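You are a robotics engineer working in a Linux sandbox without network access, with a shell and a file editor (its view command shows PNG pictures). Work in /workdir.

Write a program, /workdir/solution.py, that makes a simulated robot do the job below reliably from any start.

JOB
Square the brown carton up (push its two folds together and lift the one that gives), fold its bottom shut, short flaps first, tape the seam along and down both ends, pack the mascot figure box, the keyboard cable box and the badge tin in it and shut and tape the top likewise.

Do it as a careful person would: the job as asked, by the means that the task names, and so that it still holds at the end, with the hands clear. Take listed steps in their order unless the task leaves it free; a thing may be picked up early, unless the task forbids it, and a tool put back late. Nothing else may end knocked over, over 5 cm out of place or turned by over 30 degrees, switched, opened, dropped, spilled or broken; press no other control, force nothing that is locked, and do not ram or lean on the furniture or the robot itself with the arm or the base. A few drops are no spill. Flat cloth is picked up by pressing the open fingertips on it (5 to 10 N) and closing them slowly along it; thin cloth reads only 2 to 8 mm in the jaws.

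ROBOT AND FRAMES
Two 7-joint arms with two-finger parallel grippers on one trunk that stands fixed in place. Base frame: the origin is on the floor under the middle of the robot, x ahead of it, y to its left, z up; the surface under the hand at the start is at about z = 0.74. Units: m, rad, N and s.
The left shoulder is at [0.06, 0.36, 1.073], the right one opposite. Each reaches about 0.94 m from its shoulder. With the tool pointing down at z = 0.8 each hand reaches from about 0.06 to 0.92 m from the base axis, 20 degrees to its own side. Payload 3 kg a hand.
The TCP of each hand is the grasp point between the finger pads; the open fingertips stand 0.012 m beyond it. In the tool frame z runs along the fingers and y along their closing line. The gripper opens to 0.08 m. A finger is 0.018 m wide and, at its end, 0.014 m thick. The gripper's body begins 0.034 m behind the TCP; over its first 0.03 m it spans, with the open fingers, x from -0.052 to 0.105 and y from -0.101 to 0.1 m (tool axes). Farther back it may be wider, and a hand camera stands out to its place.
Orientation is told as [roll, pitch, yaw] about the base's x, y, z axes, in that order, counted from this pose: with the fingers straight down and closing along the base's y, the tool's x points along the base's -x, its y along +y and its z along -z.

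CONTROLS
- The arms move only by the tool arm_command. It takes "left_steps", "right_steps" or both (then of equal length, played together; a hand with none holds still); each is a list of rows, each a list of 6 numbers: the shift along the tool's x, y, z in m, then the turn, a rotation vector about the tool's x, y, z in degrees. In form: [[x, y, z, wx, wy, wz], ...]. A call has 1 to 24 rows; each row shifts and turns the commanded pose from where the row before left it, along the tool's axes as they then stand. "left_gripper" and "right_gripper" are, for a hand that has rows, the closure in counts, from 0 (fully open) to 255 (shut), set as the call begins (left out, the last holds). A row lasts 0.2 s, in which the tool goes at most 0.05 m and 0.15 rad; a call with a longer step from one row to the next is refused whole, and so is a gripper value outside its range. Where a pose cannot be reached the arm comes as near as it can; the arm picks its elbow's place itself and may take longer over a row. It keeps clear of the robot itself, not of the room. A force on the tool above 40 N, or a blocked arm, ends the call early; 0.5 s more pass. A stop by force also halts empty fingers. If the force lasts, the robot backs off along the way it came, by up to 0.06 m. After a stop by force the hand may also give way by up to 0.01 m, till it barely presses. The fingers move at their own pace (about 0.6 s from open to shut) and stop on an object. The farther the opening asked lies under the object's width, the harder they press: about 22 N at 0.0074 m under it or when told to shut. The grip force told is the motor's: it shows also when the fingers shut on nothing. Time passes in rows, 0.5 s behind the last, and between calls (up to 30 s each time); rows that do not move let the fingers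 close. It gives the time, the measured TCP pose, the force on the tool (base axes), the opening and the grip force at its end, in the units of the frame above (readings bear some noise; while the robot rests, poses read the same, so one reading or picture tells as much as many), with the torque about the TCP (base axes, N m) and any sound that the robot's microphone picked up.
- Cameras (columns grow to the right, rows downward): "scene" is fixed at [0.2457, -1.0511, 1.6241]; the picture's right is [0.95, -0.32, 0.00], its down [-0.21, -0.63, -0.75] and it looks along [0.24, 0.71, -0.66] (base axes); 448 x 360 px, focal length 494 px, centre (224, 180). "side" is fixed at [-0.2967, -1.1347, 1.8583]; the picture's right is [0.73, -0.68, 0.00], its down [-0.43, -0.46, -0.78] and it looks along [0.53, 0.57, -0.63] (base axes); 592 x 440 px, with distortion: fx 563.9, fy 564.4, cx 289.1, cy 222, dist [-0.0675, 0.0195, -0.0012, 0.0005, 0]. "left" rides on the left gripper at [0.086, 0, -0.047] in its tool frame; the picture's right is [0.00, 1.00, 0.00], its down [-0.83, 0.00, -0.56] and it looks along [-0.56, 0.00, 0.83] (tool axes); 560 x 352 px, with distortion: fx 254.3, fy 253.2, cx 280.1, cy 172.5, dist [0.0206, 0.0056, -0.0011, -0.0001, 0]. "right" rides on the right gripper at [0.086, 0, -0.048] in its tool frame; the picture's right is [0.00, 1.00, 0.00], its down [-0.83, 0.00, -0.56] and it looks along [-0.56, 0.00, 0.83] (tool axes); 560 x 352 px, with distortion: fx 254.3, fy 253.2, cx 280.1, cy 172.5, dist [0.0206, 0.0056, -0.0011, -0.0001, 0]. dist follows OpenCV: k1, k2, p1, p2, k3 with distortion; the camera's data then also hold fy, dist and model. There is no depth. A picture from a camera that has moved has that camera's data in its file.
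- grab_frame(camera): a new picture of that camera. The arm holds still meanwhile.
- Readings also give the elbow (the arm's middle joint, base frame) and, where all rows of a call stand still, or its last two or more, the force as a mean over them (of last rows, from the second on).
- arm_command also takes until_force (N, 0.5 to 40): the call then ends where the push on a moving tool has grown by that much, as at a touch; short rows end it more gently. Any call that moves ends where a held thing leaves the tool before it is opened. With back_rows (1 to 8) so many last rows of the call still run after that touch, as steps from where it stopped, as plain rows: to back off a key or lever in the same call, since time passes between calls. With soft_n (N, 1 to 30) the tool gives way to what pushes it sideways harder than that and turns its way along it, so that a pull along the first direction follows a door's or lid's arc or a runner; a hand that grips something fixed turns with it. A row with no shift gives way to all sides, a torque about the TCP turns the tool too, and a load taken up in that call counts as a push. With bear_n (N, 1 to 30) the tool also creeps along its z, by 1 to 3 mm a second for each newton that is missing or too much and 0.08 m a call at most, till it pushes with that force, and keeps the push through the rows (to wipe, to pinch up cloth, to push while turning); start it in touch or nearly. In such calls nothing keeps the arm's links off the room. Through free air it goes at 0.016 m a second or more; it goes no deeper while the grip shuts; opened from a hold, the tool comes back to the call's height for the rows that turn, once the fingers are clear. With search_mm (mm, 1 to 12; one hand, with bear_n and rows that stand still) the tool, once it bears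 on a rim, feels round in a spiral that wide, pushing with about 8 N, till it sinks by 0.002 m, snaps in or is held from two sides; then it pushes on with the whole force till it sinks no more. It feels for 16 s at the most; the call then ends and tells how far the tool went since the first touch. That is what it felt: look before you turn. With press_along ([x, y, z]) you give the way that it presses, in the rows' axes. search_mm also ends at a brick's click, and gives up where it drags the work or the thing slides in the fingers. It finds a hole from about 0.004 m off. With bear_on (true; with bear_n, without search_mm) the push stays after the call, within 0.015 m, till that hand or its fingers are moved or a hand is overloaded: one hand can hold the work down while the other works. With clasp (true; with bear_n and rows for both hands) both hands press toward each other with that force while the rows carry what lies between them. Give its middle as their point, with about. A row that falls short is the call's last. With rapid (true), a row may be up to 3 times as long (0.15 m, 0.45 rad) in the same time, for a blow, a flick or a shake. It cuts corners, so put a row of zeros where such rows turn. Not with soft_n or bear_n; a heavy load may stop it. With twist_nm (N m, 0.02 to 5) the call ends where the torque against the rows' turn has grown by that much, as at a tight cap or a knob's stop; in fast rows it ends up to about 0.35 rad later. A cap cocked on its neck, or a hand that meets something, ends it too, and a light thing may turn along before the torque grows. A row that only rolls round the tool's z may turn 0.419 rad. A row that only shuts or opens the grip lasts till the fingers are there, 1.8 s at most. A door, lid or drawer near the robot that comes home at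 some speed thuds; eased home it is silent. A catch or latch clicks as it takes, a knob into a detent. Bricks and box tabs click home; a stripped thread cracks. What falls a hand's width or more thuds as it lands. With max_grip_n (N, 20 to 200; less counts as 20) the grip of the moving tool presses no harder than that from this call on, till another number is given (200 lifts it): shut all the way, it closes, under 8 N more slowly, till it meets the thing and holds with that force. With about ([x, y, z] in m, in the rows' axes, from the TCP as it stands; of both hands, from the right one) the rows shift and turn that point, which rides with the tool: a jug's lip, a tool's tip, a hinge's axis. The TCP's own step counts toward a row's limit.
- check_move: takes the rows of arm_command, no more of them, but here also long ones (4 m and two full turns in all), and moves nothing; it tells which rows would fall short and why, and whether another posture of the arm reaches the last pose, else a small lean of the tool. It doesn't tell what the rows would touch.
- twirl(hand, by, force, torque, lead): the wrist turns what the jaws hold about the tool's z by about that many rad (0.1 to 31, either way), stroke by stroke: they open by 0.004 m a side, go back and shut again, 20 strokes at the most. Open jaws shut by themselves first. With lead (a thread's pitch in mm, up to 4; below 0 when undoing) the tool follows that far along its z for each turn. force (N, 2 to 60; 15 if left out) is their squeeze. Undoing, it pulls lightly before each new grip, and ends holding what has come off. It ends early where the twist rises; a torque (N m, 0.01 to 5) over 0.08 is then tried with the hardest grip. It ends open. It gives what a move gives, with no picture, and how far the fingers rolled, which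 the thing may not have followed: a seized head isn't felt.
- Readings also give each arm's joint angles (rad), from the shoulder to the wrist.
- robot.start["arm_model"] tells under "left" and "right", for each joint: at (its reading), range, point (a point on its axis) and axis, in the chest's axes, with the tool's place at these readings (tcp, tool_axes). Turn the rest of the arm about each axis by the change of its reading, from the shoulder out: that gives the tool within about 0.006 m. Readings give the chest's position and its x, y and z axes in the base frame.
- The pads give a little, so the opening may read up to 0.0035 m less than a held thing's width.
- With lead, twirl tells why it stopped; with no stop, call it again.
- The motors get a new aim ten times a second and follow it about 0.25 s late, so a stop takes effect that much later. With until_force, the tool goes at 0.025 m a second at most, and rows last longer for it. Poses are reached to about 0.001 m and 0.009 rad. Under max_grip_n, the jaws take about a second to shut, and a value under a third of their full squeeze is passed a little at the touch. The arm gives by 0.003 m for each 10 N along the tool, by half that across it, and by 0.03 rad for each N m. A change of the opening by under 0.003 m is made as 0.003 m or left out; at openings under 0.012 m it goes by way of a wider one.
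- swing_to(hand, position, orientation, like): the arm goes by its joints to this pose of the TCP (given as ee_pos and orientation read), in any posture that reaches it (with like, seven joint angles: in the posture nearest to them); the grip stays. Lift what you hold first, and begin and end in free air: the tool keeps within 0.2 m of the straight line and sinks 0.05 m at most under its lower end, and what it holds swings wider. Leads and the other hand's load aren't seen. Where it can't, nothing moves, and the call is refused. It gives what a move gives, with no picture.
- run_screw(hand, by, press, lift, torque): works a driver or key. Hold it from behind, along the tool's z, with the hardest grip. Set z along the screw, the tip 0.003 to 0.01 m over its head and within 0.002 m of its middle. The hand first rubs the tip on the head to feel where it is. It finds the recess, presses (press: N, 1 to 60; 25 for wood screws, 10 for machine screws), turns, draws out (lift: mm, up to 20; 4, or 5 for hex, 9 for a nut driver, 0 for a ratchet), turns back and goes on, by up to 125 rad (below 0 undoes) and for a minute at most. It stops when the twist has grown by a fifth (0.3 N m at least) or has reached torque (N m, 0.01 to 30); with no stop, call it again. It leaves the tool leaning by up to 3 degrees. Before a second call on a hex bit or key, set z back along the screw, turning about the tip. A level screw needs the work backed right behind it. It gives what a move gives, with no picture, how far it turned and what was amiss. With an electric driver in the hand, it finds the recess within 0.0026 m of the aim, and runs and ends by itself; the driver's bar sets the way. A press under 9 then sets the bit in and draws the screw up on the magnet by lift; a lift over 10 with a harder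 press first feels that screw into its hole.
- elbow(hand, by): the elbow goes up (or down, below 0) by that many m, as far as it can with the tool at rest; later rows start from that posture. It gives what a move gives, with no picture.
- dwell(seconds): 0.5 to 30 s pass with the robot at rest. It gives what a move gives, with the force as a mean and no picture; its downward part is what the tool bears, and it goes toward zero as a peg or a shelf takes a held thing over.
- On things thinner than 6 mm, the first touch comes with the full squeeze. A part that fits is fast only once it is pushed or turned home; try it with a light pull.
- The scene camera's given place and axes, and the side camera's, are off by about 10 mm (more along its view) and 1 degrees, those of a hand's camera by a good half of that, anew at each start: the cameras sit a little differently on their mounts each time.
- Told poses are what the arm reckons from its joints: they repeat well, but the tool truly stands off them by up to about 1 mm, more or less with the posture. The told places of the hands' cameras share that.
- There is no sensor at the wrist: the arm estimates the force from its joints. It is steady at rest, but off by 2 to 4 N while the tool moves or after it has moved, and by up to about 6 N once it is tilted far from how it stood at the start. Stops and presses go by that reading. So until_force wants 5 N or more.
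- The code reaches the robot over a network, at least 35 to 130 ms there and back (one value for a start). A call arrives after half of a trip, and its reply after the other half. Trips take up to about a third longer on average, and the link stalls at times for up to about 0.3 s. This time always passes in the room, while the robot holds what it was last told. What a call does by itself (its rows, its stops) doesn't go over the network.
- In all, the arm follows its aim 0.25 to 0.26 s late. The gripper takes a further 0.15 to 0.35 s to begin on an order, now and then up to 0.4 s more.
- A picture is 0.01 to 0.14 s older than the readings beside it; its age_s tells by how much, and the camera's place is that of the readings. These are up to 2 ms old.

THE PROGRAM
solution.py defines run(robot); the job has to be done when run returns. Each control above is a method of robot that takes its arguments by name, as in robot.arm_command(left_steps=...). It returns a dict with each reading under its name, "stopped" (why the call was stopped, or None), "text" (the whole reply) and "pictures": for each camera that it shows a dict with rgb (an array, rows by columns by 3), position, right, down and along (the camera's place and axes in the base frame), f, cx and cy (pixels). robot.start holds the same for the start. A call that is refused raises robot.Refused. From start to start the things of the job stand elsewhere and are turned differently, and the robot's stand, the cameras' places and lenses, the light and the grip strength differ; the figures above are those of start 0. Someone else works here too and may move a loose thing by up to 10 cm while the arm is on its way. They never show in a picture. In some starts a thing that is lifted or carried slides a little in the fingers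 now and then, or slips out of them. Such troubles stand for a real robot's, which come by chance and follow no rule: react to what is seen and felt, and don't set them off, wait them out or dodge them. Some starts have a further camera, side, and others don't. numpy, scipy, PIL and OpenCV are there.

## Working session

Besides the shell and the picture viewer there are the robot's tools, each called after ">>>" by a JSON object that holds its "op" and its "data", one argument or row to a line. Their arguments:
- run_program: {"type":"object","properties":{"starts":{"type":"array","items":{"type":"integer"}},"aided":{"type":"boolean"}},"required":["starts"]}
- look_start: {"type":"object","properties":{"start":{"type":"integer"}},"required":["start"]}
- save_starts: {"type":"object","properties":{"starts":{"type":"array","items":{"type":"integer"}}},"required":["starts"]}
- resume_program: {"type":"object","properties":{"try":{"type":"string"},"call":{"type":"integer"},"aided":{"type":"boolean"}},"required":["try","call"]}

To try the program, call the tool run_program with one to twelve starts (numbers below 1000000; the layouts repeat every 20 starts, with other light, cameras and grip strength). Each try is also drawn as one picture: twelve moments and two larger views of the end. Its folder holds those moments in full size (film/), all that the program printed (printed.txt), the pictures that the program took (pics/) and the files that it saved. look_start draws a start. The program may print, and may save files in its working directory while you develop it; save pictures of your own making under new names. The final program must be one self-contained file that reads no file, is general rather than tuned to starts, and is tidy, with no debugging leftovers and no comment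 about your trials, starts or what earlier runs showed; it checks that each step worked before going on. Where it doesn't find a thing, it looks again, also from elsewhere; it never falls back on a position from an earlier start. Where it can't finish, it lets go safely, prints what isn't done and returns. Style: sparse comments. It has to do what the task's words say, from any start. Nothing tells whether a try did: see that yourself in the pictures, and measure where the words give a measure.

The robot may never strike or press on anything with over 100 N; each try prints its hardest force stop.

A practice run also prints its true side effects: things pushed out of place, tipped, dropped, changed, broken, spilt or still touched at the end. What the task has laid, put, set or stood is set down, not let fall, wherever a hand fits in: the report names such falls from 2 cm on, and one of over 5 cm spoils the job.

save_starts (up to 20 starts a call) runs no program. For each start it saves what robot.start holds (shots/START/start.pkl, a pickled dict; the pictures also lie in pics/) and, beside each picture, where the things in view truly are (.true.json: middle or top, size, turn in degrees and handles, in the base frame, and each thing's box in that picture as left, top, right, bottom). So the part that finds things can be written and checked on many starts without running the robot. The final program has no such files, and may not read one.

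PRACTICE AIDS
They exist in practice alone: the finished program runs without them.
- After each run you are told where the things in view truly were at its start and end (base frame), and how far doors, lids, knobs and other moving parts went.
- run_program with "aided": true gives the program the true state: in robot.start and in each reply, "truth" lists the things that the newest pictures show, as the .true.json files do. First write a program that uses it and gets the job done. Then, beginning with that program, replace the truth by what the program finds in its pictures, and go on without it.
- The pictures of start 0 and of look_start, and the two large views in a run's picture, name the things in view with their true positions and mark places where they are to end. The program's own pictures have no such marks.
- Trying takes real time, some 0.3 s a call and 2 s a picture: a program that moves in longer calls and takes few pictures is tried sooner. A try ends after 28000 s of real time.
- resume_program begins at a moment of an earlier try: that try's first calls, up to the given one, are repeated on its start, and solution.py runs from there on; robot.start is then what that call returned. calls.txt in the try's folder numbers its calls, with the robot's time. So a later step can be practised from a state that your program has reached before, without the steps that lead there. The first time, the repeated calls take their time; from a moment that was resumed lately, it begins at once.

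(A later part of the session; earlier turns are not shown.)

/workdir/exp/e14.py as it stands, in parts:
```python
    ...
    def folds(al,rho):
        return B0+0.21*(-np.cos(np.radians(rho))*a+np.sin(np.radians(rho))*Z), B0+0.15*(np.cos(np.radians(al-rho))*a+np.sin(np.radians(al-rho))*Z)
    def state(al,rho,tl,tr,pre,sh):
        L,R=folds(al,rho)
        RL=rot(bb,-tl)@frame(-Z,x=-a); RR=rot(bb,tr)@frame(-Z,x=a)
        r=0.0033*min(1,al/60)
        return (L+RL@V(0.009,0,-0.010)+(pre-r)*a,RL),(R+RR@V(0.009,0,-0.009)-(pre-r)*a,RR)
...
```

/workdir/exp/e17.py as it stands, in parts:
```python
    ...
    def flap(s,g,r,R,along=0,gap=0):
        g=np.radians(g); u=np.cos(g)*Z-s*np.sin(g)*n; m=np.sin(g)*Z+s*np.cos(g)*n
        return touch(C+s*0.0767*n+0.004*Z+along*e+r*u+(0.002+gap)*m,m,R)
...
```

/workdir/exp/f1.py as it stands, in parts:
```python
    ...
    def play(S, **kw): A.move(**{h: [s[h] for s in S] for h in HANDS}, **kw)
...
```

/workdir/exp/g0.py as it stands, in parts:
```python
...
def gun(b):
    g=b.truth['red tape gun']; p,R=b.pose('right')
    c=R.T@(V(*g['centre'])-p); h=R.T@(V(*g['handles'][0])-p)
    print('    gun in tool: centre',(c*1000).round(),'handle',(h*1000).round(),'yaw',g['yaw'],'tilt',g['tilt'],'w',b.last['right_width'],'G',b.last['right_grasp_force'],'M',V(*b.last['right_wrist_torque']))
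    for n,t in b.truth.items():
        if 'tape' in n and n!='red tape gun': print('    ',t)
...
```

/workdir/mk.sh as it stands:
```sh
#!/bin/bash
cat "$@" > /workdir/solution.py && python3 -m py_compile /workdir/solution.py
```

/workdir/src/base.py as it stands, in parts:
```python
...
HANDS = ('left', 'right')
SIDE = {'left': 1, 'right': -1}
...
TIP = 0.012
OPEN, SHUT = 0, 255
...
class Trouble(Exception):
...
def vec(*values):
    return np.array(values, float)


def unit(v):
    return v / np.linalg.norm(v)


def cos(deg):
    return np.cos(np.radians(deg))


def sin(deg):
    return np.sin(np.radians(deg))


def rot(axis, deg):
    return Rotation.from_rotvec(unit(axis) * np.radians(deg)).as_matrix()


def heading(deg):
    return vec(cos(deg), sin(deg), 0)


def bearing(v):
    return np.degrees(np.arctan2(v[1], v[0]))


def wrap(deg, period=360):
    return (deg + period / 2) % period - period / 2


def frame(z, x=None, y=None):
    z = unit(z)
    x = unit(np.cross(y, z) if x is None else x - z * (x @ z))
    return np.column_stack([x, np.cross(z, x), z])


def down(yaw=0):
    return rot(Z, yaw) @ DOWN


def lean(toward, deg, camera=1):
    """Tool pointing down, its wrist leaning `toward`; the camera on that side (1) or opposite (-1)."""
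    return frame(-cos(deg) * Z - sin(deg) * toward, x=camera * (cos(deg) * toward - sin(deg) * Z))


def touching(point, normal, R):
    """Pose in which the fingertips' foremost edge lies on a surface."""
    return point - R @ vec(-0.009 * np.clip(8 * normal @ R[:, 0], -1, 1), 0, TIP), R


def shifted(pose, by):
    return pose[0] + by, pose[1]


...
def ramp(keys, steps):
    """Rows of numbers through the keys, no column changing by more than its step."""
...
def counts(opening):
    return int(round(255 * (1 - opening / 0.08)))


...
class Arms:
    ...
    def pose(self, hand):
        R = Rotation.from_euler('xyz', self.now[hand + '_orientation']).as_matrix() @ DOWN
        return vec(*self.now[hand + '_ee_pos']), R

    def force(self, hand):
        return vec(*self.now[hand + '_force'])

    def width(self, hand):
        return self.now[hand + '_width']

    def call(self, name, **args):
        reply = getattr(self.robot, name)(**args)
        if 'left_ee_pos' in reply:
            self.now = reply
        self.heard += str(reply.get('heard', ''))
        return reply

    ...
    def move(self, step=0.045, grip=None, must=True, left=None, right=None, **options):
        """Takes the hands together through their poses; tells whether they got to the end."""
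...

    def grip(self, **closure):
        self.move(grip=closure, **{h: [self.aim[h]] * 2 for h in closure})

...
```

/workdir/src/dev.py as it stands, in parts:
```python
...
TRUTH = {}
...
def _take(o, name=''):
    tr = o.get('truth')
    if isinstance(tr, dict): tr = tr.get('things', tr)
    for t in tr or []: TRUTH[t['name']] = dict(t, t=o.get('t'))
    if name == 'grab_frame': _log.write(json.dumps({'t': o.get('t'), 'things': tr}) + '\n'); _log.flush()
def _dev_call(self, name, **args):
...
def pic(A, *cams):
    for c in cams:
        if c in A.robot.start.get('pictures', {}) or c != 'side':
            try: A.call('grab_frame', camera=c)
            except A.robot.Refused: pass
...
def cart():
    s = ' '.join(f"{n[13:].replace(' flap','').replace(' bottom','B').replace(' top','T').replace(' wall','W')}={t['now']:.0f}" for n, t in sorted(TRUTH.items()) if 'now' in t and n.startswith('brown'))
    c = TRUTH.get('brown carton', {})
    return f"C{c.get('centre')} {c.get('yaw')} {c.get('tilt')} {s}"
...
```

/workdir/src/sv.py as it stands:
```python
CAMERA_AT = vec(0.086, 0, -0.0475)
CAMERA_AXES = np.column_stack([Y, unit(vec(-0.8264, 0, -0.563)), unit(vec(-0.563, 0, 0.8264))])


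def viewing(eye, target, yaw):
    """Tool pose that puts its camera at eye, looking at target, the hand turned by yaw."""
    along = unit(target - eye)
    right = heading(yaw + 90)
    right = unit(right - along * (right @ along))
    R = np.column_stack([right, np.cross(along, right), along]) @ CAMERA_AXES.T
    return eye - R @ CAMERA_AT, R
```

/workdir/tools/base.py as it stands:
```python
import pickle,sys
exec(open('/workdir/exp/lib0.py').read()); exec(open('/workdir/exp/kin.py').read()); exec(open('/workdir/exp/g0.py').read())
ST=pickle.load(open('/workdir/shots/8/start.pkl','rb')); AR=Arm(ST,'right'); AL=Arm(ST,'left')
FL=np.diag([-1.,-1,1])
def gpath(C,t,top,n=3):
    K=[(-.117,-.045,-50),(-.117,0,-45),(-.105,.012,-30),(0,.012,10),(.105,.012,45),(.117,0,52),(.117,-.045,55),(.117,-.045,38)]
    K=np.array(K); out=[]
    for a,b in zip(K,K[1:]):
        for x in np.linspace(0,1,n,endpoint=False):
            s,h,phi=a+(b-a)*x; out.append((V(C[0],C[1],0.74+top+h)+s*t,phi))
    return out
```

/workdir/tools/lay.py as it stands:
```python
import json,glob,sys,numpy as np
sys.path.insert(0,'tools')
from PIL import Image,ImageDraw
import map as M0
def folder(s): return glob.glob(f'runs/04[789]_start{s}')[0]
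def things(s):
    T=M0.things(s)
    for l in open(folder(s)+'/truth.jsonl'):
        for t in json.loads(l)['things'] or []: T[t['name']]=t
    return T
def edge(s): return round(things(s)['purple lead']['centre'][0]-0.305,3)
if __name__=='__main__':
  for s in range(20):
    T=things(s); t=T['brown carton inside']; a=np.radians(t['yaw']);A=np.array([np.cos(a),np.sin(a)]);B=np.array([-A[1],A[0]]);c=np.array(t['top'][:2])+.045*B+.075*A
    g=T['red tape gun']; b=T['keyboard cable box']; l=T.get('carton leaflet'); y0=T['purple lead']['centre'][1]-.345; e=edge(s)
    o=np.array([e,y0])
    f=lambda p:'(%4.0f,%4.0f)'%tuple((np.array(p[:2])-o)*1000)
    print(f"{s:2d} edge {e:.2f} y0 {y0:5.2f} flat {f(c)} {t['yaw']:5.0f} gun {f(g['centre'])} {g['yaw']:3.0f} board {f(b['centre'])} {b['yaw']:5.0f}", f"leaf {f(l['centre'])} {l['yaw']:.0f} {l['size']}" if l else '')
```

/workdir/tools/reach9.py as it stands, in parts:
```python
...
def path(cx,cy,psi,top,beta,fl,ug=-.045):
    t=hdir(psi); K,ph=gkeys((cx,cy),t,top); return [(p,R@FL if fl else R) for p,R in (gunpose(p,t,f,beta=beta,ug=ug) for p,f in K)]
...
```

```bash
cd /workdir
cat > src/shapes.py <<'E'


# ---------------------------------------------------------------- the things, and the hands' poses on them

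TABLE = 0.74
HALF_LONG, HALF_WIDE, WALL, FLAP, BOARD = 0.105, 0.075, 0.101, 0.076, 0.0036
END, FACE = HALF_LONG + BOARD, HALF_WIDE + BOARD
HINGE = HALF_WIDE + BOARD / 2
RIM = {'bottom': 0.173, 'top': 0.099}
ITEMS = {'mascot figure box': (0.110, 0.052, 0.042), 'keyboard cable box': (0.100, 0.050, 0.032),
         'badge tin': (0.054, 0.054, 0.030)}
TRAY = (0.150, 0.300, 0.006)
ROLL, ROLLER, GUN_GRIP = vec(0.035, 0.011), vec(0.1415, -0.049), vec(-0.052, -0.016)
GUN_LEAN, ROLLER_RADIUS = -16, 0.012


class Place:
    """A spot on the table with a heading u; v is to the left of u."""

    def __init__(self, x, y, yaw):
        self.x, self.y, self.yaw = x, y, yaw
        self.u, self.v = heading(yaw), heading(yaw + 90)

    def at(self, u=0, v=0, z=0):
        return vec(self.x, self.y, TABLE + z) + u * self.u + v * self.v

    def moved(self, u=0, v=0, turn=0):
        return Place(*self.at(u, v)[:2], self.yaw + turn)

    def toward(self, other, k):
        return Place(self.x + k * (other.x - self.x), self.y + k * (other.y - self.y),
                     self.yaw + k * wrap(other.yaw - self.yaw))

    def gap(self, other):
        return np.hypot(self.x - other.x, self.y - other.y) + 0.002 * abs(wrap(self.yaw - other.yaw))


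ORIGIN = Place(0, 0, 0)


def squeeze(flat, angle, rock, left_lean, right_lean, press):
    """Hands on the two folds of the carton, opened by angle and rocked onto its lower crease."""
    crease, u = flat.at(0.03, 0, 0.0033), flat.u
    press -= 0.0033 * min(1, angle / 60)
    left, right = lean(-u, left_lean), lean(u, right_lean)
    return {'left': (crease + 2 * HALF_LONG * (sin(rock) * Z - cos(rock) * u) + press * u
                     + left @ vec(0.009, 0, -0.0105), left),
            'right': (crease + 2 * HALF_WIDE * (sin(angle - rock) * Z + cos(angle - rock) * u) - press * u
                      + right @ vec(0.009, 0, -0.009), right)}


SQUEEZE = ((2, 0, 0, -5, 0.009), (12, 0, 0, -5, 0.008), (40, 0, 0, 0, 0.002), (60, 12, 5, 0, 0.001),
           (90, 32, 12, 0, 0), (128, 54, 27, 10, 0), (133, 52, 38, 25, 0), (135, 45.6, 50, 45, 0.003))


def upend(place, height, turn, spread=0):
    """Hands on the fully squeezed carton, its middle over the place and turned toward standing."""
    angle, rock, left_lean, right_lean, press = SQUEEZE[-1]
    middle = sum(p for p, _ in squeeze(place, *SQUEEZE[-1]).values()) / 2
    ease = 250 * spread
    K = rot(-place.u, turn)
    hands = squeeze(place, angle, rock, left_lean - ease, right_lean - ease, press - spread)
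    return {h: (place.at(z=height) + K @ (p - middle), K @ R) for h, (p, R) in hands.items()}


def over_near_flap(box, rim, above=0):
    return box.at(0, HINGE, rim + FLAP - 0.014 + above), lean(box.u, 0)


def on_short_flaps(box, rim, inward, height):
    """One open finger of each hand on a short flap."""
    hands = {}
    for h, s in SIDE.items():
        R = rot(box.v, 10 * s) @ frame(-Z, y=box.u)
        hands[h] = box.at(s * (0.107 - inward), 0, rim + height) - R @ vec(0, -s * 0.04, TIP), R
    return hands


def across_short_flaps(box, rim, height):
    return touching(box.at(0, 0.03, rim + height), Z, lean(box.v, 0))


def pinching_long_flap(box, rim, hand, angle, back=0):
    """The left hand takes the far flap, the right hand the near one, each from its own end."""
    s = SIDE[hand]
    K = rot(box.u, -s * angle)
    return box.at(0, -s * HINGE, rim + 0.004) + K @ (0.062 * Z + s * (0.093 + back) * box.u), K @ lean(s * box.u, 72, -1)


def on_seam(box, rim, along, height):
    return touching(box.at(along, 0, rim + 0.006 + height), Z, lean(box.u, 12))


def gun_in_hand(roller, forward, tilt):
    """Hand pose with the gun's roller at a point and its handle tilted toward the travel."""
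    u, v = -cos(tilt) * Z - sin(tilt) * forward, sin(tilt) * Z - cos(tilt) * forward
    du, dv = GUN_GRIP - ROLLER
    return roller + du * u + dv * v, frame(sin(GUN_LEAN) * u - cos(GUN_LEAN) * np.cross(u, v), y=v)


def on_gun(gun, above=0):
    return gun.at(*GUN_GRIP, 0.031 + above), frame(sin(GUN_LEAN) * gun.u - cos(GUN_LEAN) * Z, y=gun.v)


def clasp(box, height, roll, gap, right_gap=None):
    """Fingertips on both end walls: the left pair turns the carton, the right tip is its pivot."""
    point = box.at(z=height)
    pivot = lean(rot(Z, 8) @ -box.u, 77, -1)
    corner = vec(0.009, 0.008 * np.sign(pivot[:, 1] @ box.u), TIP)
    return {'left': touching(point + (END + gap) * box.u, box.u, rot(-box.u, roll) @ lean(box.u, 77, -1)),
            'right': (point - (END + (gap if right_gap is None else right_gap)) * box.u - pivot @ corner, pivot)}


# ---------------------------------------------------------------- room on the table

def lattice(low, high, step=0.02):
    axes = [np.linspace(a, b, 1 + int(np.ceil((b - a) / step))) for a, b in zip(low, high)]
    return np.stack(np.meshgrid(*axes), -1).reshape(-1, len(axes))


HAND_POINTS = np.vstack([lattice(*corners) for corners in (
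    ((-0.009, -0.045, -0.034), (0.009, 0.045, TIP)), ((-0.028, -0.1, -0.1), (0.028, 0.1, -0.034)),
    ((-0.052, -0.017, -0.08), (-0.04, 0.017, -0.042)), ((0.072, -0.02, -0.075), (0.108, 0.02, -0.042)),
    ((-0.04, -0.04, -0.3), (0.04, 0.04, -0.11)))])


def hand_points(*poses):
    poses = [q for pose in poses for q in (pose.values() if isinstance(pose, dict) else [pose])]
    return np.vstack([p + HAND_POINTS @ R.T for p, R in poses])


def outline(half_u, half_v):
    points = lattice((-half_u, -half_v, TABLE + 0.003), (half_u, half_v, TABLE + 0.003))
    return points[(np.abs(points[:, :2]) > vec(half_u, half_v) - 0.001).any(1)]


def underside(*clouds):
    points = np.vstack(clouds)
    points = points[np.argsort(points[:, 2])]
    return points[np.unique(np.round(points[:, :2] / 0.012), axis=0, return_index=True)[1]]


def solid(place, size, base=0, radius=0, tilt=0):
    R = np.column_stack([place.u, place.v, Z]) @ rot(X, tilt)
    return place.at(z=base) + R[:, 2] * size[2] / 2, R, vec(*size) / 2 - vec(radius, radius, 0), radius


def gun_solids(gun):
    return [solid(gun.moved(-0.088, -0.016), (0.13, 0.02, 0.044)), solid(gun.moved(*ROLL), (0.108, 0.108, 0.058), radius=0.054),
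            solid(gun.moved(0.11, -0.035), (0.09, 0.055, 0.056))]


def leaflet_solid(foot):
    return solid(foot.moved(0, 0.002), (0.42, 0.004, 0.285), tilt=-20)


def item_solid(name, place, size, base):
    return solid(place, size, base, size[0] / 2 if 'tin' in name else 0)


def distance(points, solids):
    least = np.full(points.shape[:-1], 1.0, np.float32)
    for centre, R, half, radius in solids:
        q = np.abs((points - centre.astype(np.float32)) @ R.astype(np.float32)) - half.astype(np.float32)
        side = np.hypot(np.maximum(q[..., 0], 0), np.maximum(q[..., 1], 0)) + np.minimum(q[..., :2].max(-1), 0) - radius
        least = np.minimum(least, np.hypot(np.maximum(side, 0), np.maximum(q[..., 2], 0))
                           + np.minimum(np.maximum(side, q[..., 2]), 0))
    return least


def room(shape, spots, solids):
    """Least gap to the solids of a shape, given about the origin, at each spot (x, y, yaw)."""
    gaps = []
    for part in np.array_split(np.atleast_2d(spots), 1 + len(spots) // 200):
        c, s = cos(part[:, 2:]), sin(part[:, 2:])
        x, y, z = shape.T
        points = np.stack(np.broadcast_arrays(part[:, :1] + c * x - s * y, part[:, 1:2] + s * x + c * y, z), -1)
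        gaps.append(distance(points.astype(np.float32), solids).min(1))
    return np.concatenate(gaps)
E
cat > tools/plan0.py <<'E'
import sys,time; sys.path.insert(0,'tools')
exec(open('src/base.py').read()+open('src/shapes.py').read())
import lay
np.set_printoptions(precision=3,suppress=True,linewidth=170)
def world(s):
    T=lay.things(s); e=lay.edge(s); y0=T['purple lead']['centre'][1]-.345
    P=lambda t:Place(*t['centre'][:2],t['yaw'])
    t=T['brown carton inside']; flat=Place(*t['top'][:2],t['yaw']).moved(.075,.045)
    l=T.get('carton leaflet'); leaf=P(l) if l else Place(e+.505,y0-.22,-90)
    foot=leaf.moved(0,-.0965)
    items=[item_solid(n,P(T[n]),sz,.006) for n,sz in ITEMS.items()]
    b=T['keyboard cable box']
    return dict(edge=e,y0=y0,flat=flat,gun=P(T['red tape gun']),foot=foot,items=items,tray=solid(P(b),TRAY),T=T)
if __name__=='__main__':
  opening=underside(hand_points(squeeze(ORIGIN,2,0,0,-5,-.008),squeeze(ORIGIN,*SQUEEZE[0])),outline(.18,.126))
  stand=underside(hand_points(*[upend(ORIGIN,.126,90,x) for x in (0,.027,.054)]),outline(.1,.14))
  print(len(opening),len(stand),stand[:,2].min()-.74)
  for s in range(20):
    W=world(s); S=W['items']+[W['tray'],leaflet_solid(W['foot'])]+gun_solids(W['gun']); f=W['flat']; e=W['edge']; t0=time.time()
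    now=room(opening,[vec(f.x,f.y,f.yaw)],S)[0]
    sp=lattice((e+.12,W['y0']-.26,-115),(e+.28,W['y0']-.1,-65),.01) if 0 else np.array([(x,y,a) for x in np.arange(e+.12,e+.28,.015) for y in W['y0']+np.arange(-.26,-.1,.01) for a in range(-115,-60,5)])
    r=room(opening,sp,S); i=r.argmax(); r2=room(stand,sp,S); j=r2.argmax(); m=sp[:,2]>=-90; k=np.where(m,r2,-1).argmax()
    o=vec(e,W['y0'],0)
    print(s,f'now {now*1e3:4.0f} best {r[i]*1e3:3.0f}',sp[i]-o,f'stand {r2[j]*1e3:3.0f}',sp[j]-o,f'{r2[k]*1e3:3.0f}',sp[k]-o,f'{time.time()-t0:.0f}s')
E
python3 tools/plan0.py
```

```text
300 443 0.0030000000000000027
0 now   -3 best   5 [   0.12   -0.23 -115.  ] stand  28 [   0.12   -0.18 -105.  ]  11 [  0.135  -0.17  -90.   ] 1s
1 now    8 best  27 [   0.12   -0.22 -115.  ] stand  28 [   0.12   -0.19 -100.  ]  23 [  0.12  -0.17 -90.  ] 1s
2 now   -7 best   2 [   0.12   -0.21 -115.  ] stand  20 [   0.12   -0.18 -105.  ]  19 [  0.24  -0.19 -90.  ] 1s
3 now   -3 best  15 [   0.12   -0.19 -105.  ] stand  28 [   0.12   -0.19 -100.  ]  17 [  0.12  -0.17 -90.  ] 1s
4 now   -7 best   9 [   0.12   -0.16 -105.  ] stand  28 [   0.12   -0.16 -105.  ]  14 [  0.12  -0.15 -90.  ] 1s
5 now   -5 best  20 [   0.12   -0.23 -115.  ] stand  28 [   0.12   -0.21 -100.  ]  21 [  0.12  -0.2  -90.  ] 1s
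6 now   18 best  22 [   0.12   -0.23 -115.  ] stand  28 [   0.12   -0.2  -100.  ]  20 [  0.12  -0.18 -90.  ] 1s
7 now   -7 best  21 [   0.12   -0.22 -115.  ] stand  28 [   0.12   -0.18 -105.  ]  20 [  0.12  -0.16 -90.  ] 1s
8 now    8 best  29 [   0.12   -0.23 -115.  ] stand  28 [   0.12   -0.23 -100.  ]  28 [  0.12  -0.2  -90.  ] 1s
9 now   18 best  19 [   0.12   -0.23 -115.  ] stand  28 [   0.12   -0.21 -100.  ]  26 [  0.12  -0.2  -90.  ] 1s
10 now    8 best  29 [   0.12   -0.22 -115.  ] stand  28 [   0.12   -0.2  -100.  ]  20 [  0.12  -0.18 -90.  ] 1s
11 now   -1 best  14 [   0.12   -0.17 -110.  ] stand  24 [   0.12   -0.17 -105.  ]  14 [  0.12  -0.17 -85.  ] 1s
12 now   -2 best  12 [   0.12   -0.2  -115.  ] stand  32 [  0.21  -0.18 -90.  ]  32 [  0.21  -0.18 -90.  ] 1s
13 now   -3 best  17 [   0.12   -0.23 -115.  ] stand  28 [   0.165   -0.16  -105.   ]  20 [  0.135  -0.17  -90.   ] 1s
14 now   -3 best  18 [   0.12   -0.2  -105.  ] stand  28 [   0.12   -0.21 -100.  ]  21 [  0.12  -0.19 -90.  ] 1s
15 now    1 best   8 [   0.12   -0.19 -115.  ] stand  28 [   0.12   -0.17 -115.  ]   3 [  0.225  -0.24  -80.   ] 1s
16 now   -7 best  12 [   0.12   -0.19 -115.  ] stand  28 [   0.12   -0.18 -110.  ]  22 [  0.12  -0.19 -70.  ] 1s
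17 now   -3 best   8 [   0.135   -0.26  -115.   ] stand  21 [   0.12   -0.22 -100.  ]  14 [  0.225  -0.22  -90.   ] 1s
18 now   -7 best   1 [   0.27   -0.16 -115.  ] stand  28 [   0.12   -0.19 -115.  ]   5 [  0.135  -0.16  -90.   ] 1s
19 now   -2 best  18 [   0.12   -0.18 -115.  ] stand  28 [   0.18   -0.11 -100.  ]  20 [  0.135  -0.14  -90.   ] 1s
```

```bash
cd /workdir && python3 - <<'E'
s=open('src/shapes.py').read()
s=s.replace("""((-0.009, -0.045, -0.034), (0.009, 0.045, TIP)), ((-0.028, -0.1, -0.1), (0.028, 0.1, -0.034)),
""","""((-0.009, -0.04, -0.034), (0.009, 0.04, TIP)), ((-0.022, -0.1, -0.034), (0.022, 0.1, -0.034)),
    ((-0.03, -0.1, -0.1), (0.03, 0.1, -0.046)),
""")
s=s.replace("solid(gun.moved(*ROLL), (0.108, 0.108, 0.058), radius=0.054)","solid(gun.moved(*ROLL), (0.108, 0.108, 0.055), radius=0.054)")
open('src/shapes.py','w').write(s)
s=open('tools/plan0.py').read()
s=s.replace("squeeze(ORIGIN,2,0,0,-5,-.008),squeeze(ORIGIN,*SQUEEZE[0])","squeeze(ORIGIN,2,0,0,-12,-.005)")
s=s.replace(",f'stand {r2[j]*1e3:3.0f}',sp[j]-o,f'{r2[k]*1e3:3.0f}',sp[k]-o,f'{time.time()-t0:.0f}s'",",*[(round(r[sp[:,2]>=a].max()*1e3)) for a in (-105,-95,-85)]")
open('tools/plan0.py','w').write(s)
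E
python3 tools/plan0.py
```

```text
259 445 0.0030000000000000027
0 now   -2 best   6 [   0.12   -0.22 -115.  ] 6 6 6
1 now    8 best  29 [   0.12   -0.22 -115.  ] 25 25 24
2 now  -12 best   2 [   0.12   -0.21 -115.  ] 0 0 0
3 now   14 best  20 [  0.12  -0.19 -70.  ] 20 20 20
4 now   -9 best  20 [  0.12  -0.17 -70.  ] 20 20 20
5 now    2 best  31 [   0.12   -0.24 -115.  ] 20 20 20
6 now   18 best  24 [   0.12   -0.23 -115.  ] 24 24 24
7 now   -9 best  24 [   0.12   -0.22 -115.  ] 19 19 19
8 now   22 best  39 [   0.12   -0.23 -115.  ] 31 31 31
9 now   18 best  23 [   0.12   -0.24 -115.  ] 22 22 22
10 now    8 best  29 [   0.12   -0.22 -115.  ] 19 19 19
11 now   -2 best  20 [  0.12  -0.18 -75.  ] 20 20 20
12 now   12 best  20 [  0.135  -0.19  -80.   ] 20 20 20
13 now    1 best  17 [   0.12   -0.23 -115.  ] 12 12 12
14 now   -3 best  20 [  0.135  -0.19  -80.   ] 20 20 20
15 now   -2 best   8 [   0.12   -0.19 -115.  ] 7 7 7
16 now  -10 best  14 [   0.12   -0.18 -115.  ] 11 11 11
17 now    5 best  15 [  0.12  -0.24 -65.  ] 15 15 15
18 now   -3 best   4 [  0.27  -0.17 -90.  ] 4 4 2
19 now    0 best  20 [  0.225  -0.16  -85.   ] 20 20 20
```

```bash
cd /workdir && python3 - <<'E'
s=open('src/shapes.py').read()
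s=s.replace("left @ vec(0.009, 0, -0.0105)","left @ vec(0.009, 0, -0.011)")
s=s.replace("SQUEEZE = ((2, 0, 0, -5, 0.009), (12, 0, 0, -5, 0.008),","SQUEEZE = ((2, 0, 0, -12, 0.009), (12, 0, 0, -10, 0.008),")
s=s.replace("right @ vec(0.009, 0, -0.009), right)}","right @ vec(0.009, 0, -0.0085), right)}")
s=s.replace('''def squeeze(flat''','''CAMERA_AT = vec(0.086, 0, -0.0475)
CAMERA_AXES = np.column_stack([Y, unit(vec(-0.8264, 0, -0.563)), unit(vec(-0.563, 0, 0.8264))])


def viewing(eye, target, yaw):
    """Hand pose that puts its camera at eye, looking at target, the hand turned by yaw."""
    along = unit(target - eye)
    right = heading(yaw + 90)
    right = unit(right - along * (right @ along))
    R = np.column_stack([right, np.cross(along, right), along]) @ CAMERA_AXES.T
    return eye - R @ CAMERA_AT, R


def on_flat(spot, height):
    """Both hands upright, either side of a spot whose heading runs from the left hand to the right."""
    return {h: touching(spot.at(-0.1 * s, 0, 2 * BOARD + height), Z, lean(-s * spot.u, 0)) for h, s in SIDE.items()}


def squeeze(flat''')
open('src/shapes.py','w').write(s)
s=open('src/base.py').read()
s=s.replace('''    def grip(self, **closure):''','''    def play(self, moments, step=0.045, **options):
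        return self.move(step, **{h: [m[h] for m in moments] for h in moments[0]}, **options)

    def lag(self, hand):
        """How far what the hand touches keeps it from its aim."""
        return self.pose(hand)[0] - self.aim[hand][0]

    def rise(self, height, *hands):
        low = {h: (vec(*self.aim[h][0][:2], height), self.aim[h][1]) for h in hands or HANDS if self.aim[h][0][2] < height}
        if low:
            self.move(**low)

    def grip(self, **closure):''')
open('src/base.py','w').write(s)
E
cat > src/steps.py <<'E'


# ---------------------------------------------------------------- the job

CLEAR = TABLE + 0.34
SURVEY = (((0.36, 0.22, 1.20), (0.60, 0.20), 0), ((0.45, 0.12, 1.16), (0.52, 0.30), 50),
          ((0.50, 0.24, 1.20), (0.50, 0.20), 0), ((0.48, 0.40, 1.16), (0.56, 0.20), -50),
          ((0.60, 0.42, 1.18), (0.52, 0.16), -100))
TAPING_POSTURE = (-1.04, -1.0, 1.24, 2.8, -2.55, 0.75, 0.7)
# lean when picking up, depth of the grip, sideways tilt and offset when setting down
PACKING = {'mascot figure box': (24, 0.011, -14, -0.012), 'keyboard cable box': (30, 0.008, 20, 0.017),
           'badge tin': (-18, 0.002, -4, -0.002)}


def spots(x, y, yaws, step=0.012):
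    return np.array([(*p, yaw) for p in lattice(*zip(x, y), step) for yaw in yaws])


def choose(candidates, gaps, enough, near, weight=0.03):
    """The spot with the most room, up to enough; of like ones the nearest."""
    best = np.argmax(np.minimum(gaps, enough) - weight * vec(*[Place(*c).gap(near) for c in candidates]))
    return Place(*candidates[best]), gaps[best]


class Job:
    def __init__(self, robot):
        self.arms = Arms(robot)
        self.eyes = Eyes(self.arms)
        self.items = {}
        self.flat = self.box = self.home = self.gun = self.tray = self.foot = self.edge = None

    # ------------------------------------------------------------ looking and planning

    def survey(self):
        arms = self.arms
        arms.rise(CLEAR)
        views = []
        for (x, y, z), (tx, ty), yaw in SURVEY:
            arms.move(grip=dict.fromkeys(HANDS, OPEN), **{
                h: viewing(vec(x, s * (y + 0.08) - 0.12, z), vec(tx, s * (ty - 0.04) - 0.12, TABLE), s * yaw)
                for h, s in SIDE.items()})
            views += self.eyes.shoot(*HANDS)
        self.eyes.calibrate(views)
        self.flat, self.gun, self.items, self.tray, self.foot, self.edge = self.eyes.everything(views)

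    def solids(self):
        return (gun_solids(self.gun) + [solid(self.tray, TRAY), leaflet_solid(self.foot)]
                + [item_solid(name, *item) for name, item in self.items.items()])

    def patch(self, yaws, x=(0.12, 0.29), step=0.012):
        """Spots between the tape gun and the things to pack."""
        return spots(self.edge + vec(*x), self.gun.y + vec(0.19, 0.39), yaws, step)

    def look_at_flat(self):
        self.arms.rise(TABLE + 0.16)
        for _ in range(2):
            spot = Place(self.flat.x, self.flat.y, np.clip(self.flat.yaw, -115, -65))
            self.arms.move(**{h: viewing(spot.at(-0.24 * s, 0, 0.27), spot.at(-0.07 * s), spot.yaw + 90 - 90 * s)
                              for h, s in SIDE.items()})
            before, self.flat = self.flat, self.eyes.flat(self.eyes.shoot(*HANDS), self.flat)
            if self.flat.gap(before) < 0.04:
                break

    def look_at_box(self, state):
        self.arms.rise(CLEAR)
        for _ in range(2):
            spot = Place(self.box.x, self.box.y, 90)
            self.arms.move(grip=dict.fromkeys(HANDS, OPEN), **{
                h: viewing(spot.at(0.17 * s, 0.17, 0.43), spot.at(0.05 * s, 0, 0.12), -15 * s) for h, s in SIDE.items()})
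            before, self.box = self.box, self.eyes.box(self.eyes.shoot(*HANDS), self.box, state)
            if self.box.gap(before) < 0.06:
                break

    def plan_home(self):
        """Where the carton can be folded, packed and taped."""
        rim = RIM['top']
        shape = underside(outline(END, FACE), hand_points(
            on_short_flaps(ORIGIN, rim, -0.03, 0.045), on_short_flaps(ORIGIN, rim, 0.022, -0.018),
            *[pinching_long_flap(ORIGIN, rim, h, a, b) for h in HANDS for a, b in ((0, 0), (0, 0.05), (35, 0), (66, 0))]))
        candidates = spots((max(0.485, self.edge + 0.11), 0.58), self.gun.y + vec(0.19, 0.39), (88, 92, 96))
        candidates = candidates[candidates[:, 0] > 0.485 + 0.005 * (92 - candidates[:, 2])]
        fixed = gun_solids(self.gun) + [solid(self.tray, TRAY), leaflet_solid(self.foot)]
        reaching = hand_points(on_gun(self.gun), *[self.on_item(name) for name in self.items]) * vec(1, 1, 0) + TABLE * Z
        gaps = np.minimum(room(shape, candidates, fixed),
                          [distance(reaching, [solid(Place(*c), (2 * END, 2 * FACE, 0.3), -0.1)]).min() for c in candidates])
        self.home, gap = choose(candidates, gaps, 0.035, Place(0.53, -0.12, 92))
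        note('home', self.home, gap)

    # ------------------------------------------------------------ squaring up

    def make_room(self):
        """Slides the flat carton until the fingers fit beside both folds."""
        shape = underside(hand_points(squeeze(ORIGIN, *SQUEEZE[0][:4], -0.005)), outline(0.18, 0.126))
        for tries in range(7):
            self.look_at_flat()
            flat, solids = self.flat, self.solids()
            candidates = self.patch(range(-110, -69, 5), step=0.006)
            goal, best = choose(candidates, room(shape, candidates, solids), 0.014, flat)
            gap = room(shape, [vec(flat.x, flat.y, flat.yaw)], solids)[0]
            note('flat', flat, gap, goal, best)
            if abs(flat.yaw + 90) < 26 and flat.x > self.edge + 0.105 and gap > min(0.005, best - 0.001 * (2 + tries)):
                return
            turn = wrap(goal.yaw - flat.yaw)
            if abs(turn) > 45:
                turn = np.clip(turn / 2, -45, 45)
                candidates = self.patch([flat.yaw + turn])
                goal, _ = choose(candidates, room(outline(0.18, 0.126), candidates, solids), 0.02, flat)
            self.slide(goal, turn)
        raise Trouble('there is no room to squeeze the carton')

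    def slide(self, goal, turn):
        start, end = Place(self.flat.x, self.flat.y, -90 - turn / 2), Place(goal.x, goal.y, -90 + turn / 2)
        self.arms.play([on_flat(start, 0.1), on_flat(start, 0.012)], grip=dict.fromkeys(HANDS, counts(0.04)))
        self.arms.play([on_flat(start, -0.003)], 0.005)
        self.arms.play([on_flat(start.toward(end, k), -0.003) for k in np.linspace(0, 1, 3 + int(abs(turn) / 4))], 0.012)
        self.arms.play([on_flat(end, 0.008)], 0.006)
        self.flat = goal

    def square_up(self):
        arms = self.arms
        self.make_room()
        flat = self.flat
        shape = underside(outline(0.1, 0.14), hand_points(*[upend(ORIGIN, 0.126, 90, s) for s in (0, 0.027, 0.054)]))
        candidates = self.patch(range(-105, -69, 5))
        stand, gap = choose(candidates, room(shape, candidates, self.solids()), 0.02, flat)
        note('stand', stand, gap)
        beside = squeeze(flat, *SQUEEZE[0][:4], -0.005)
        arms.play([{h: shifted(p, z * Z) for h, p in beside.items()} for z in (0.08, 0.025)], grip=dict.fromkeys(HANDS, counts(0.049)))
        arms.play([beside], 0.008)
        note('beside', *[arms.lag(h) * 1000 for h in HANDS])
        arms.play([squeeze(flat, *SQUEEZE[0])], 0.004)
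        note('pressed', *[arms.lag(h) * 1000 for h in HANDS])
        arms.play([squeeze(flat, *key) for key in ramp(SQUEEZE[:2], (2, 9, 9, 9, 1))])
        note('lifted', *[arms.lag(h) * 1000 for h in HANDS])
        arms.play([squeeze(flat, *key) for key in ramp(SQUEEZE[1:], (4.5, 4, 4, 4, 1))[1:]])
        note('diamond', *[arms.lag(h) * 1000 for h in HANDS])
        start = flat.moved(*(sum(p for p, _ in squeeze(ORIGIN, *SQUEEZE[-1]).values())[:2] / 2))
        arms.play([upend(start, z, 0) for z in (0.16, 0.175, 0.195)]
                  + [upend(start.toward(stand, k), 0.21, 90 * k) for k in np.linspace(0, 1, 16)]
                  + [upend(stand, z, 90) for z in (0.18, 0.15, 0.135, 0.13, 0.126)])
        note('stood', *[arms.lag(h) * 1000 for h in HANDS])
        arms.play([upend(stand, 0.126, 90, s) for s in (0.002, 0.005, 0.012, 0.02, 0.03, 0.04, 0.048, 0.056)])
        arms.play([upend(stand, z, 90, s) for z, s in ((0.14, 0.064), (0.18, 0.08), (0.34, 0.09))])
        self.box = stand.moved(turn=141)

    def carry(self, end, lift=0.008):
        """Takes the standing carton by its near flap to where it is worked on."""
        arms, rim, box = self.arms, RIM[end], self.box
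        arms.move(right=shifted(arms.aim['right'], -0.1 * Y), left=over_near_flap(box, rim, 0.06), grip={'left': counts(0.05)})
        arms.move(0.02, left=over_near_flap(box, rim))
        arms.grip(left=SHUT)
        note('pinch', arms.width('left'))
        arms.move(0.02, left=[over_near_flap(box.toward(self.home, k), rim, lift) for k in np.linspace(0, 1, 6)])
        arms.move(0.004, left=over_near_flap(self.home, rim))
        arms.grip(left=counts(0.04))
        arms.move(left=over_near_flap(self.home, rim, 0.06))
        self.box = self.home

    def bring_home(self, end, state):
        for _ in range(3):
            self.look_at_box(state)
            note('box', self.box)
            if self.box.gap(self.home) < 0.015:
                return
            self.carry(end, 0.008 if end == 'bottom' or self.items else 0)
        raise Trouble('the carton cannot be moved into reach')

    # ------------------------------------------------------------ folding

    def fold_short_flaps(self, end):
        arms, rim, box = self.arms, RIM[end], self.box
        arms.play([on_short_flaps(box, rim, -0.035, 0.13), on_short_flaps(box, rim, -0.03, 0.045)])
        arms.play([on_short_flaps(box, rim, 0.022, 0.045), on_short_flaps(box, rim, 0.022, 0.002)], 0.008)
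        arms.play([on_short_flaps(box, rim, 0.022, -0.016)], 0.005)
        note('shorts', *[arms.lag(h) * 1000 for h in HANDS])
        arms.play([on_short_flaps(box, rim, 0.022, 0.06)], 0.015)
        arms.play([on_short_flaps(box, rim, 0, 0.12)])

    def fold_long_flaps(self, end):
        arms, rim, box = self.arms, RIM[end], self.box

        def pinch(hand, angle, back=0):
            return pinching_long_flap(box, rim, hand, angle, back)

        def approach(hand):
            p, R = pinch(hand, 0, 0.05)
            return [(p + 0.16 * Z, lean(SIDE[hand] * box.u, 25, -1)), (p + 0.06 * Z, R), (p, R)]

        arms.move(left=approach('left'), right=[across_short_flaps(box, rim, z) for z in (0.2, 0.13, 0.05)],
                  grip={'left': counts(0.04), 'right': OPEN})
        arms.move(0.012, left=pinch('left', 0), right=across_short_flaps(box, rim, -0.004))
        arms.grip(left=SHUT)
        note('far pinched', arms.width('left'), arms.lag('right') * 1000)
        arms.move(left=[pinch('left', a) for a in range(3, 37, 3)])
        note('far 36')
        arms.move(right=across_short_flaps(box, rim, 0.14))
        arms.move(right=approach('right'), grip={'right': counts(0.04)})
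        arms.move(0.012, left=[pinch('left', a) for a in range(42, 67, 6)],
                  right=[pinch('right', 0, b) for b in np.linspace(0.04, 0, 5)])
        arms.grip(right=SHUT)
        note('near pinched', arms.width('right'))
        arms.move(right=[pinch('right', a) for a in (*range(3, 30, 3), *range(30, 67, 6))])
        note('both 66')
        arms.play([{h: pinch(h, a) for h in HANDS} for a in range(60, 35, -6)])
        arms.grip(**dict.fromkeys(HANDS, counts(0.035)))
        arms.play([{h: pinch(h, 36, 0.05) for h in HANDS}], 0.02)
        arms.play([{h: shifted(pinch(h, 36, 0.05), 0.1 * Z) for h in HANDS},
                   {h: (box.at(0.2 * s, 0, rim + 0.2), down(0)) for h, s in SIDE.items()}])

    def hold_seam(self, end):
        arms, rim, box = self.arms, RIM[end], self.box
        arms.move(left=[on_seam(box, rim, 0.04, z) for z in (0.13, 0.065)], grip={'left': OPEN})
        for height, opening in ((0.04, 0.08), (0.025, 0.06), (0.01, 0.045), (-0.006, 0.035)):
            arms.move(0.006, left=on_seam(box, rim, 0.04, height), grip={'left': counts(opening)})
        note('held', arms.lag('left') * 1000)

    # ------------------------------------------------------------ packing

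    def on_item(self, name, above=0):
        place, size, base = self.items[name]
        slant, depth = PACKING[name][:2]
        u = place.u * np.sign(place.u @ vec(-1, 1, 0))
        return place.at(z=base + size[2] - depth + above) + (size[0] / 2 - 0.013) * u * (slant > 0), lean(u, slant)
E
cat > src/stub.py <<'E'


def note(tag, *a):
    A = JOB[0].arms if JOB else None
    f = lambda x: f'({x.x:.3f},{x.y:.3f},{x.yaw:.0f})' if isinstance(x, Place) else f'{x:.3f}' if isinstance(x, (float, np.floating)) else str(x.round(1)) if isinstance(x, np.ndarray) else str(x)
    s = f"{getattr(A, 'n', 0)} {tag} " + ' '.join(map(f, a))
    _notes.write(f"{s} | t={A.now['t']:.0f} F{A.force('left').round()}{A.force('right').round()} {cart()} q" + ' '.join(str(vec(*A.now[h + '_joint angles']).round(1)) for h in HANDS) + '\n'); _notes.flush()
JOB = []
_notes = open('notes.txt', 'w')
def fresh(n):
    t = TRUTH.get(n)
    return t if t and t.get('k') == _take.k else None
def true_box(up):
    c = TRUTH['brown carton']; a = heading(c['yaw']); n = np.cross(Z, a) * (1 if up == 'bottom' else -1)
    w = [TRUTH.get(f'brown carton {k} wall') for k in ('left', 'right', 'back')]
    al = max((x for x in w[:2] if x), key=lambda x: x['k'])['now']
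    if w[0] and w[1] and min(w[0]['k'], w[1]['k']) > c['k']:
        l, r = vec(*w[0]['centre']), vec(*w[1]['centre']); m = (l + r) / 2; yaw = bearing(l - r)
    else:
        m = vec(*c['centre']) + 0.0767 * sin(al) * n + 0.075 * cos(al) * a; yaw = c['yaw']
    return Place(m[0], m[1], 90 + wrap(yaw - 90, 180))
class Eyes:
    def __init__(self, arms): self.arms = arms
    def shoot(self, *hands):
        out = []
        for h in hands:
            self.arms.call('grab_frame', camera=h); out.append(self.arms.n)
        return out
    def calibrate(self, views): pass
    def log(self, kind, views, guess, found, *more):
        P = lambda p: [p.x, p.y, p.yaw] if p else None
        open('looks.jsonl', 'a').write(json.dumps([kind, views, P(guess), P(found), *more]) + '\n'); return found
    def everything(self, views):
        P = lambda t: Place(*t['centre'][:2], t['yaw'])
        lead = TRUTH['purple lead']['centre']; e, y0 = lead[0] - .305, lead[1] - .345
        l = TRUTH.get('carton leaflet'); leaf = P(l) if l else Place(e + .505, y0 - .22, -90)
        return (self.flat(views, None), self.gun(views, None), {n: self.item(n, views, None) for n in ITEMS}, P(TRUTH['keyboard cable box']), leaf.moved(0, -.0965), e)
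    def flat(self, views, guess):
        t = max((TRUTH.get(n, {'k': -1}) for n in ('brown carton inside', 'brown carton')), key=lambda t: t['k'])
        return self.log('flat', views, guess, Place(*t['top'][:2], t['yaw']).moved(.075, .045) if 'top' in t else Place(*t['centre'][:2], t['yaw']).moved(.075))
    def gun(self, views, guess):
        t = TRUTH['red tape gun']; return self.log('gun', views, guess, Place(*t['centre'][:2], t['yaw']))
    def item(self, name, views, guess):
        t = TRUTH[name]; return self.log(name, views, guess and guess[0], Place(*t['centre'][:2], t['yaw'])), ITEMS[name], t['foot_top_z'][0] - TABLE
    def box(self, views, guess, state):
        return self.log('box', views, guess, true_box(state[0]), state)
E
python3 - <<'E'
s=open('/workdir/src/dev.py').read()
s=s.replace("    for t in tr or []: TRUTH[t['name']] = dict(t, t=o.get('t'))","    _take.k = getattr(_take, 'k', 0) + 1\n    for t in tr or []: TRUTH[t['name']] = dict(t, k=_take.k)")
s=s.replace("json.dumps({'t': o.get('t'), 'things': tr})","json.dumps({'k': _take.k - 1, 'things': tr})")
open('/workdir/src/dev.py','w').write(s)
E
cat > exp/m1.py <<'E'
def run(robot):
    J = Job(robot); JOB.append(J); _take(robot.start); A = J.arms
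    try:
        J.survey(); J.plan_home(); J.square_up(); J.bring_home('bottom', ('bottom', 'open'))
        J.fold_short_flaps('bottom'); J.look_at_box(('bottom', 'shorts')); note('box', J.box)
        J.fold_long_flaps('bottom'); J.look_at_box(('bottom', 'ajar')); note('box', J.box); J.hold_seam('bottom'); pic(A, 'right', 'scene')
    except (Trouble, robot.Refused) as e:
        note('TROUBLE', e); print('TROUBLE', e); pic(A, 'scene', 'side')
E
./mk.sh src/base.py src/shapes.py src/dev.py src/stub.py src/steps.py exp/m1.py; python3 -c "import ast;ast.parse(open('solution.py').read())"
```

```text
(no output)
```

>>> {"op": "run_program", "data": {
  "starts": [0,15],
  "aided": true
}}

```text
start 0: the program ran to its end; ended at 55 s after 37 calls; force stops 0; side effects: prize carton back is still touched; picture: runs/051_start0/film.png
truly, at the start (base frame, m): brown carton middle [0.515, -0.175, 0.742], turned -90.0 degrees; mascot figure box middle [0.445, 0.007, 0.767], turned 174.0 degrees; brown carton inside top [0.47, -0.175, 0.818], turned -90.0 degrees; keyboard cable box middle [0.461, 0.1, 0.762], turned 170.0 degrees; badge tin middle [0.477, 0.194, 0.761], turned 170.0 degrees; prize board middle [0.461, 0.1, 0.743], turned 170.0 degrees; brown carton back top flap middle [0.604, -0.325, 0.751], turned to 0.0 degrees (shut 90.0, open 0.0); brown carton back wall middle [0.515, -0.325, 0.751], turned to 178.0 degrees (shut 90.0, open 0.0); brown carton right wall middle [0.515, -0.355, 0.744], turned to 2.0 degrees (shut 90.0, open 0.0); brown carton front top flap middle [0.604, -0.175, 0.742], turned to 0.0 degrees (shut 90.0, open 0.0); brown carton left top flap middle [0.6, -0.145, 0.748], turned to 0.0 degrees (shut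 90.0, open 0.0); purple lead middle [0.655, 0.295, 0.743]; brown carton left wall middle [0.515, -0.145, 0.748], turned to 2.0 degrees (shut 90.0, open 0.0); brown carton back bottom flap middle [0.426, -0.325, 0.751], turned to 0.0 degrees (shut 90.0, open 0.0); brown carton right bottom flap middle [0.43, -0.355, 0.744], turned to -0.0 degrees (shut 90.0, open 0.0); red tape gun middle [0.535, -0.525, 0.769], turned 10.0 degrees
truly, at the end (base frame, m): brown carton middle [0.635, -0.152, 0.745], turned -97.0 degrees; mascot figure box middle [0.471, 0.022, 0.767], turned -179.0 degrees; brown carton inside top [0.591, -0.149, 0.822], turned -97.0 degrees; keyboard cable box middle [0.476, 0.117, 0.762], turned 177.0 degrees; badge tin middle [0.482, 0.211, 0.761], turned 177.0 degrees; brown carton back wall middle [0.617, -0.3, 0.765], turned to 172.0 degrees (shut 90.0, open 0.0); brown carton left wall middle [0.639, -0.122, 0.76], turned to 8.0 degrees (shut 90.0, open 0.0); brown carton right wall middle [0.614, -0.331, 0.75], turned to 8.0 degrees (shut 90.0, open 0.0); brown carton left bottom flap middle [0.555, -0.111, 0.76], turned to 0.4 degrees (shut 90.0, open 0.0); brown carton back bottom flap middle [0.529, -0.289, 0.765], turned to 0.0 degrees (shut 90.0, open 0.0); brown carton right bottom flap middle [0.529, -0.32, 0.75], turned to 0.0 degrees (shut 90.0, open 0.0); brown carton front bottom flap middle [0.547, -0.141, 0.745], turned to 0.3 degrees (shut 90.0, open 0.0); brown carton back top flap middle [0.705, -0.311, 0.765], turned to 0.0 degrees (shut 90.0, open 0.0); brown carton left top flap middle [0.723, -0.132, 0.76], turned to 0.0 degrees (shut 90.0, open 0.0); brown carton front top flap middle [0.723, -0.163, 0.745], turned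 to 0.1 degrees (shut 90.0, open 0.0); red tape gun middle [0.535, -0.525, 0.769], turned 10.0 degrees
truly, parts that move: brown carton back top flap turns from 90 (shut) to 0 (open) degrees: 0 at the start, 0 to 0 on the way, 0 at the end; brown carton back wall turns from 90 (shut) to 0 (open) degrees: 178 at the start, 93.1 to 178 on the way, 172 at the end; brown carton right wall turns from 90 (shut) to 0 (open) degrees: 2 at the start, 2 to 87 on the way, 8 at the end; brown carton front top flap turns from 90 (shut) to 0 (open) degrees: 0 at the start, 0 to 0.1 on the way, 0.1 at the end; brown carton left top flap turns from 90 (shut) to 0 (open) degrees: 0 at the start, 0 to 0 on the way, 0 at the end; brown carton left wall turns from 90 (shut) to 0 (open) degrees: 2 at the start, 2 to 87 on the way, 8 at the end; brown carton back bottom flap turns from 90 (shut) to 0 (open) degrees: 0 at the start, 0 to 0 on the way, 0 at the end; brown carton right bottom flap turns from 90 (shut) to 0 (open) degrees: -0 at the start, -0 to -0 on the way, 0 at the end
TROUBLE left hand out of reach, approached as far as the arm can

start 15: the program ran to its end; ended at 33 s after 26 calls; force stops 0; side effects: none; picture: runs/051_start15/film.png
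truly, at the start (base frame, m): brown carton middle [0.398, -0.161, 0.742], turned -6.0 degrees; mascot figure box middle [0.406, 0.229, 0.767], turned 11.0 degrees; brown carton inside top [0.393, -0.206, 0.818], turned -6.0 degrees; keyboard cable box middle [0.419, 0.135, 0.762], turned 7.0 degrees; badge tin middle [0.431, 0.04, 0.761], turned 7.0 degrees; red tape gun middle [0.43, -0.49, 0.769], turned -1.0 degrees; field recorder middle [0.78, 0.185, 0.77], turned -90.0 degrees; blue lead middle [0.634, 0.295, 0.743]; brown carton back bottom flap middle [0.538, -0.266, 0.751], turned to 0.0 degrees (shut 90.0, open 0.0); purple lead middle [0.555, 0.295, 0.743]; headphone amp middle [0.78, 0.315, 0.777], turned -90.0 degrees; prize board middle [0.419, 0.135, 0.743], turned 7.0 degrees; brown carton front bottom flap middle [0.389, -0.25, 0.742], turned to 0.0 degrees (shut 90.0, open 0.0); carton leaflet middle [0.776, -0.274, 0.873], turned -106.0 degrees; brown carton back wall middle [0.547, -0.178, 0.751], turned to 178.0 degrees (shut 90.0, open 0.0); brown carton left bottom flap middle [0.359, -0.243, 0.748], turned to 0.0 degrees (shut 90.0, open 0.0)
truly, at the end (base frame, m): brown carton middle [0.315, -0.169, 0.742], turned -40.0 degrees; mascot figure box middle [0.406, 0.229, 0.767], turned 11.0 degrees; brown carton inside top [0.286, -0.204, 0.819], turned -40.0 degrees; keyboard cable box middle [0.419, 0.135, 0.762], turned 7.0 degrees; badge tin middle [0.431, 0.04, 0.761], turned 7.0 degrees; brown carton back bottom flap middle [0.372, -0.334, 0.751], turned to 0.5 degrees (shut 90.0, open 0.0); brown carton front top flap middle [0.372, -0.101, 0.742], turned to 0.0 degrees (shut 90.0, open 0.0); brown carton left top flap middle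 [0.346, -0.085, 0.748], turned to 0.3 degrees (shut 90.0, open 0.0); brown carton back wall middle [0.43, -0.266, 0.751], turned to 178.0 degrees (shut 90.0, open 0.0); brown carton front bottom flap middle [0.258, -0.237, 0.742], turned to 0.1 degrees (shut 90.0, open 0.0); brown carton left wall middle [0.292, -0.15, 0.748], turned to 2.0 degrees (shut 90.0, open 0.0); brown carton back top flap middle [0.487, -0.198, 0.751], turned to 0.5 degrees (shut 90.0, open 0.0); brown carton left bottom flap middle [0.237, -0.215, 0.748], turned to 0.0 degrees (shut 90.0, open 0.0); red tape gun middle [0.43, -0.49, 0.769], turned -1.0 degrees; prize board middle [0.419, 0.135, 0.743], turned 7.0 degrees; carton leaflet middle [0.776, -0.274, 0.873], turned -106.0 degrees
truly, parts that move: brown carton back bottom flap turns from 90 (shut) to 0 (open) degrees: 0 at the start, 0 to 0.7 on the way, 0.5 at the end; brown carton front bottom flap turns from 90 (shut) to 0 (open) degrees: 0 at the start, 0 to 0.1 on the way, 0.1 at the end; brown carton back wall turns from 90 (shut) to 0 (open) degrees: 178 at the start, 178 to 178 on the way, 178 at the end; brown carton left bottom flap turns from 90 (shut) to 0 (open) degrees: 0 at the start, 0 to 0 on the way, 0 at the end; brown carton back top flap turns from 90 (shut) to 0 (open) degrees: 0 at the start, 0 to 0.6 on the way, 0.5 at the end; brown carton front top flap turns from 90 (shut) to 0 (open) degrees: 0 at the start, 0 to 0 on the way, 0 at the end; brown carton left top flap turns from 90 (shut) to 0 (open) degrees: 0 at the start, 0 to 0.3 on the way, 0.3 at the end; brown carton right bottom flap turns from 90 (shut) to 0 (open) degrees: -0 at the start, -0 to -0 on the way, -0 at the end
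TROUBLE right hand out of reach, approached as far as the arm can
```

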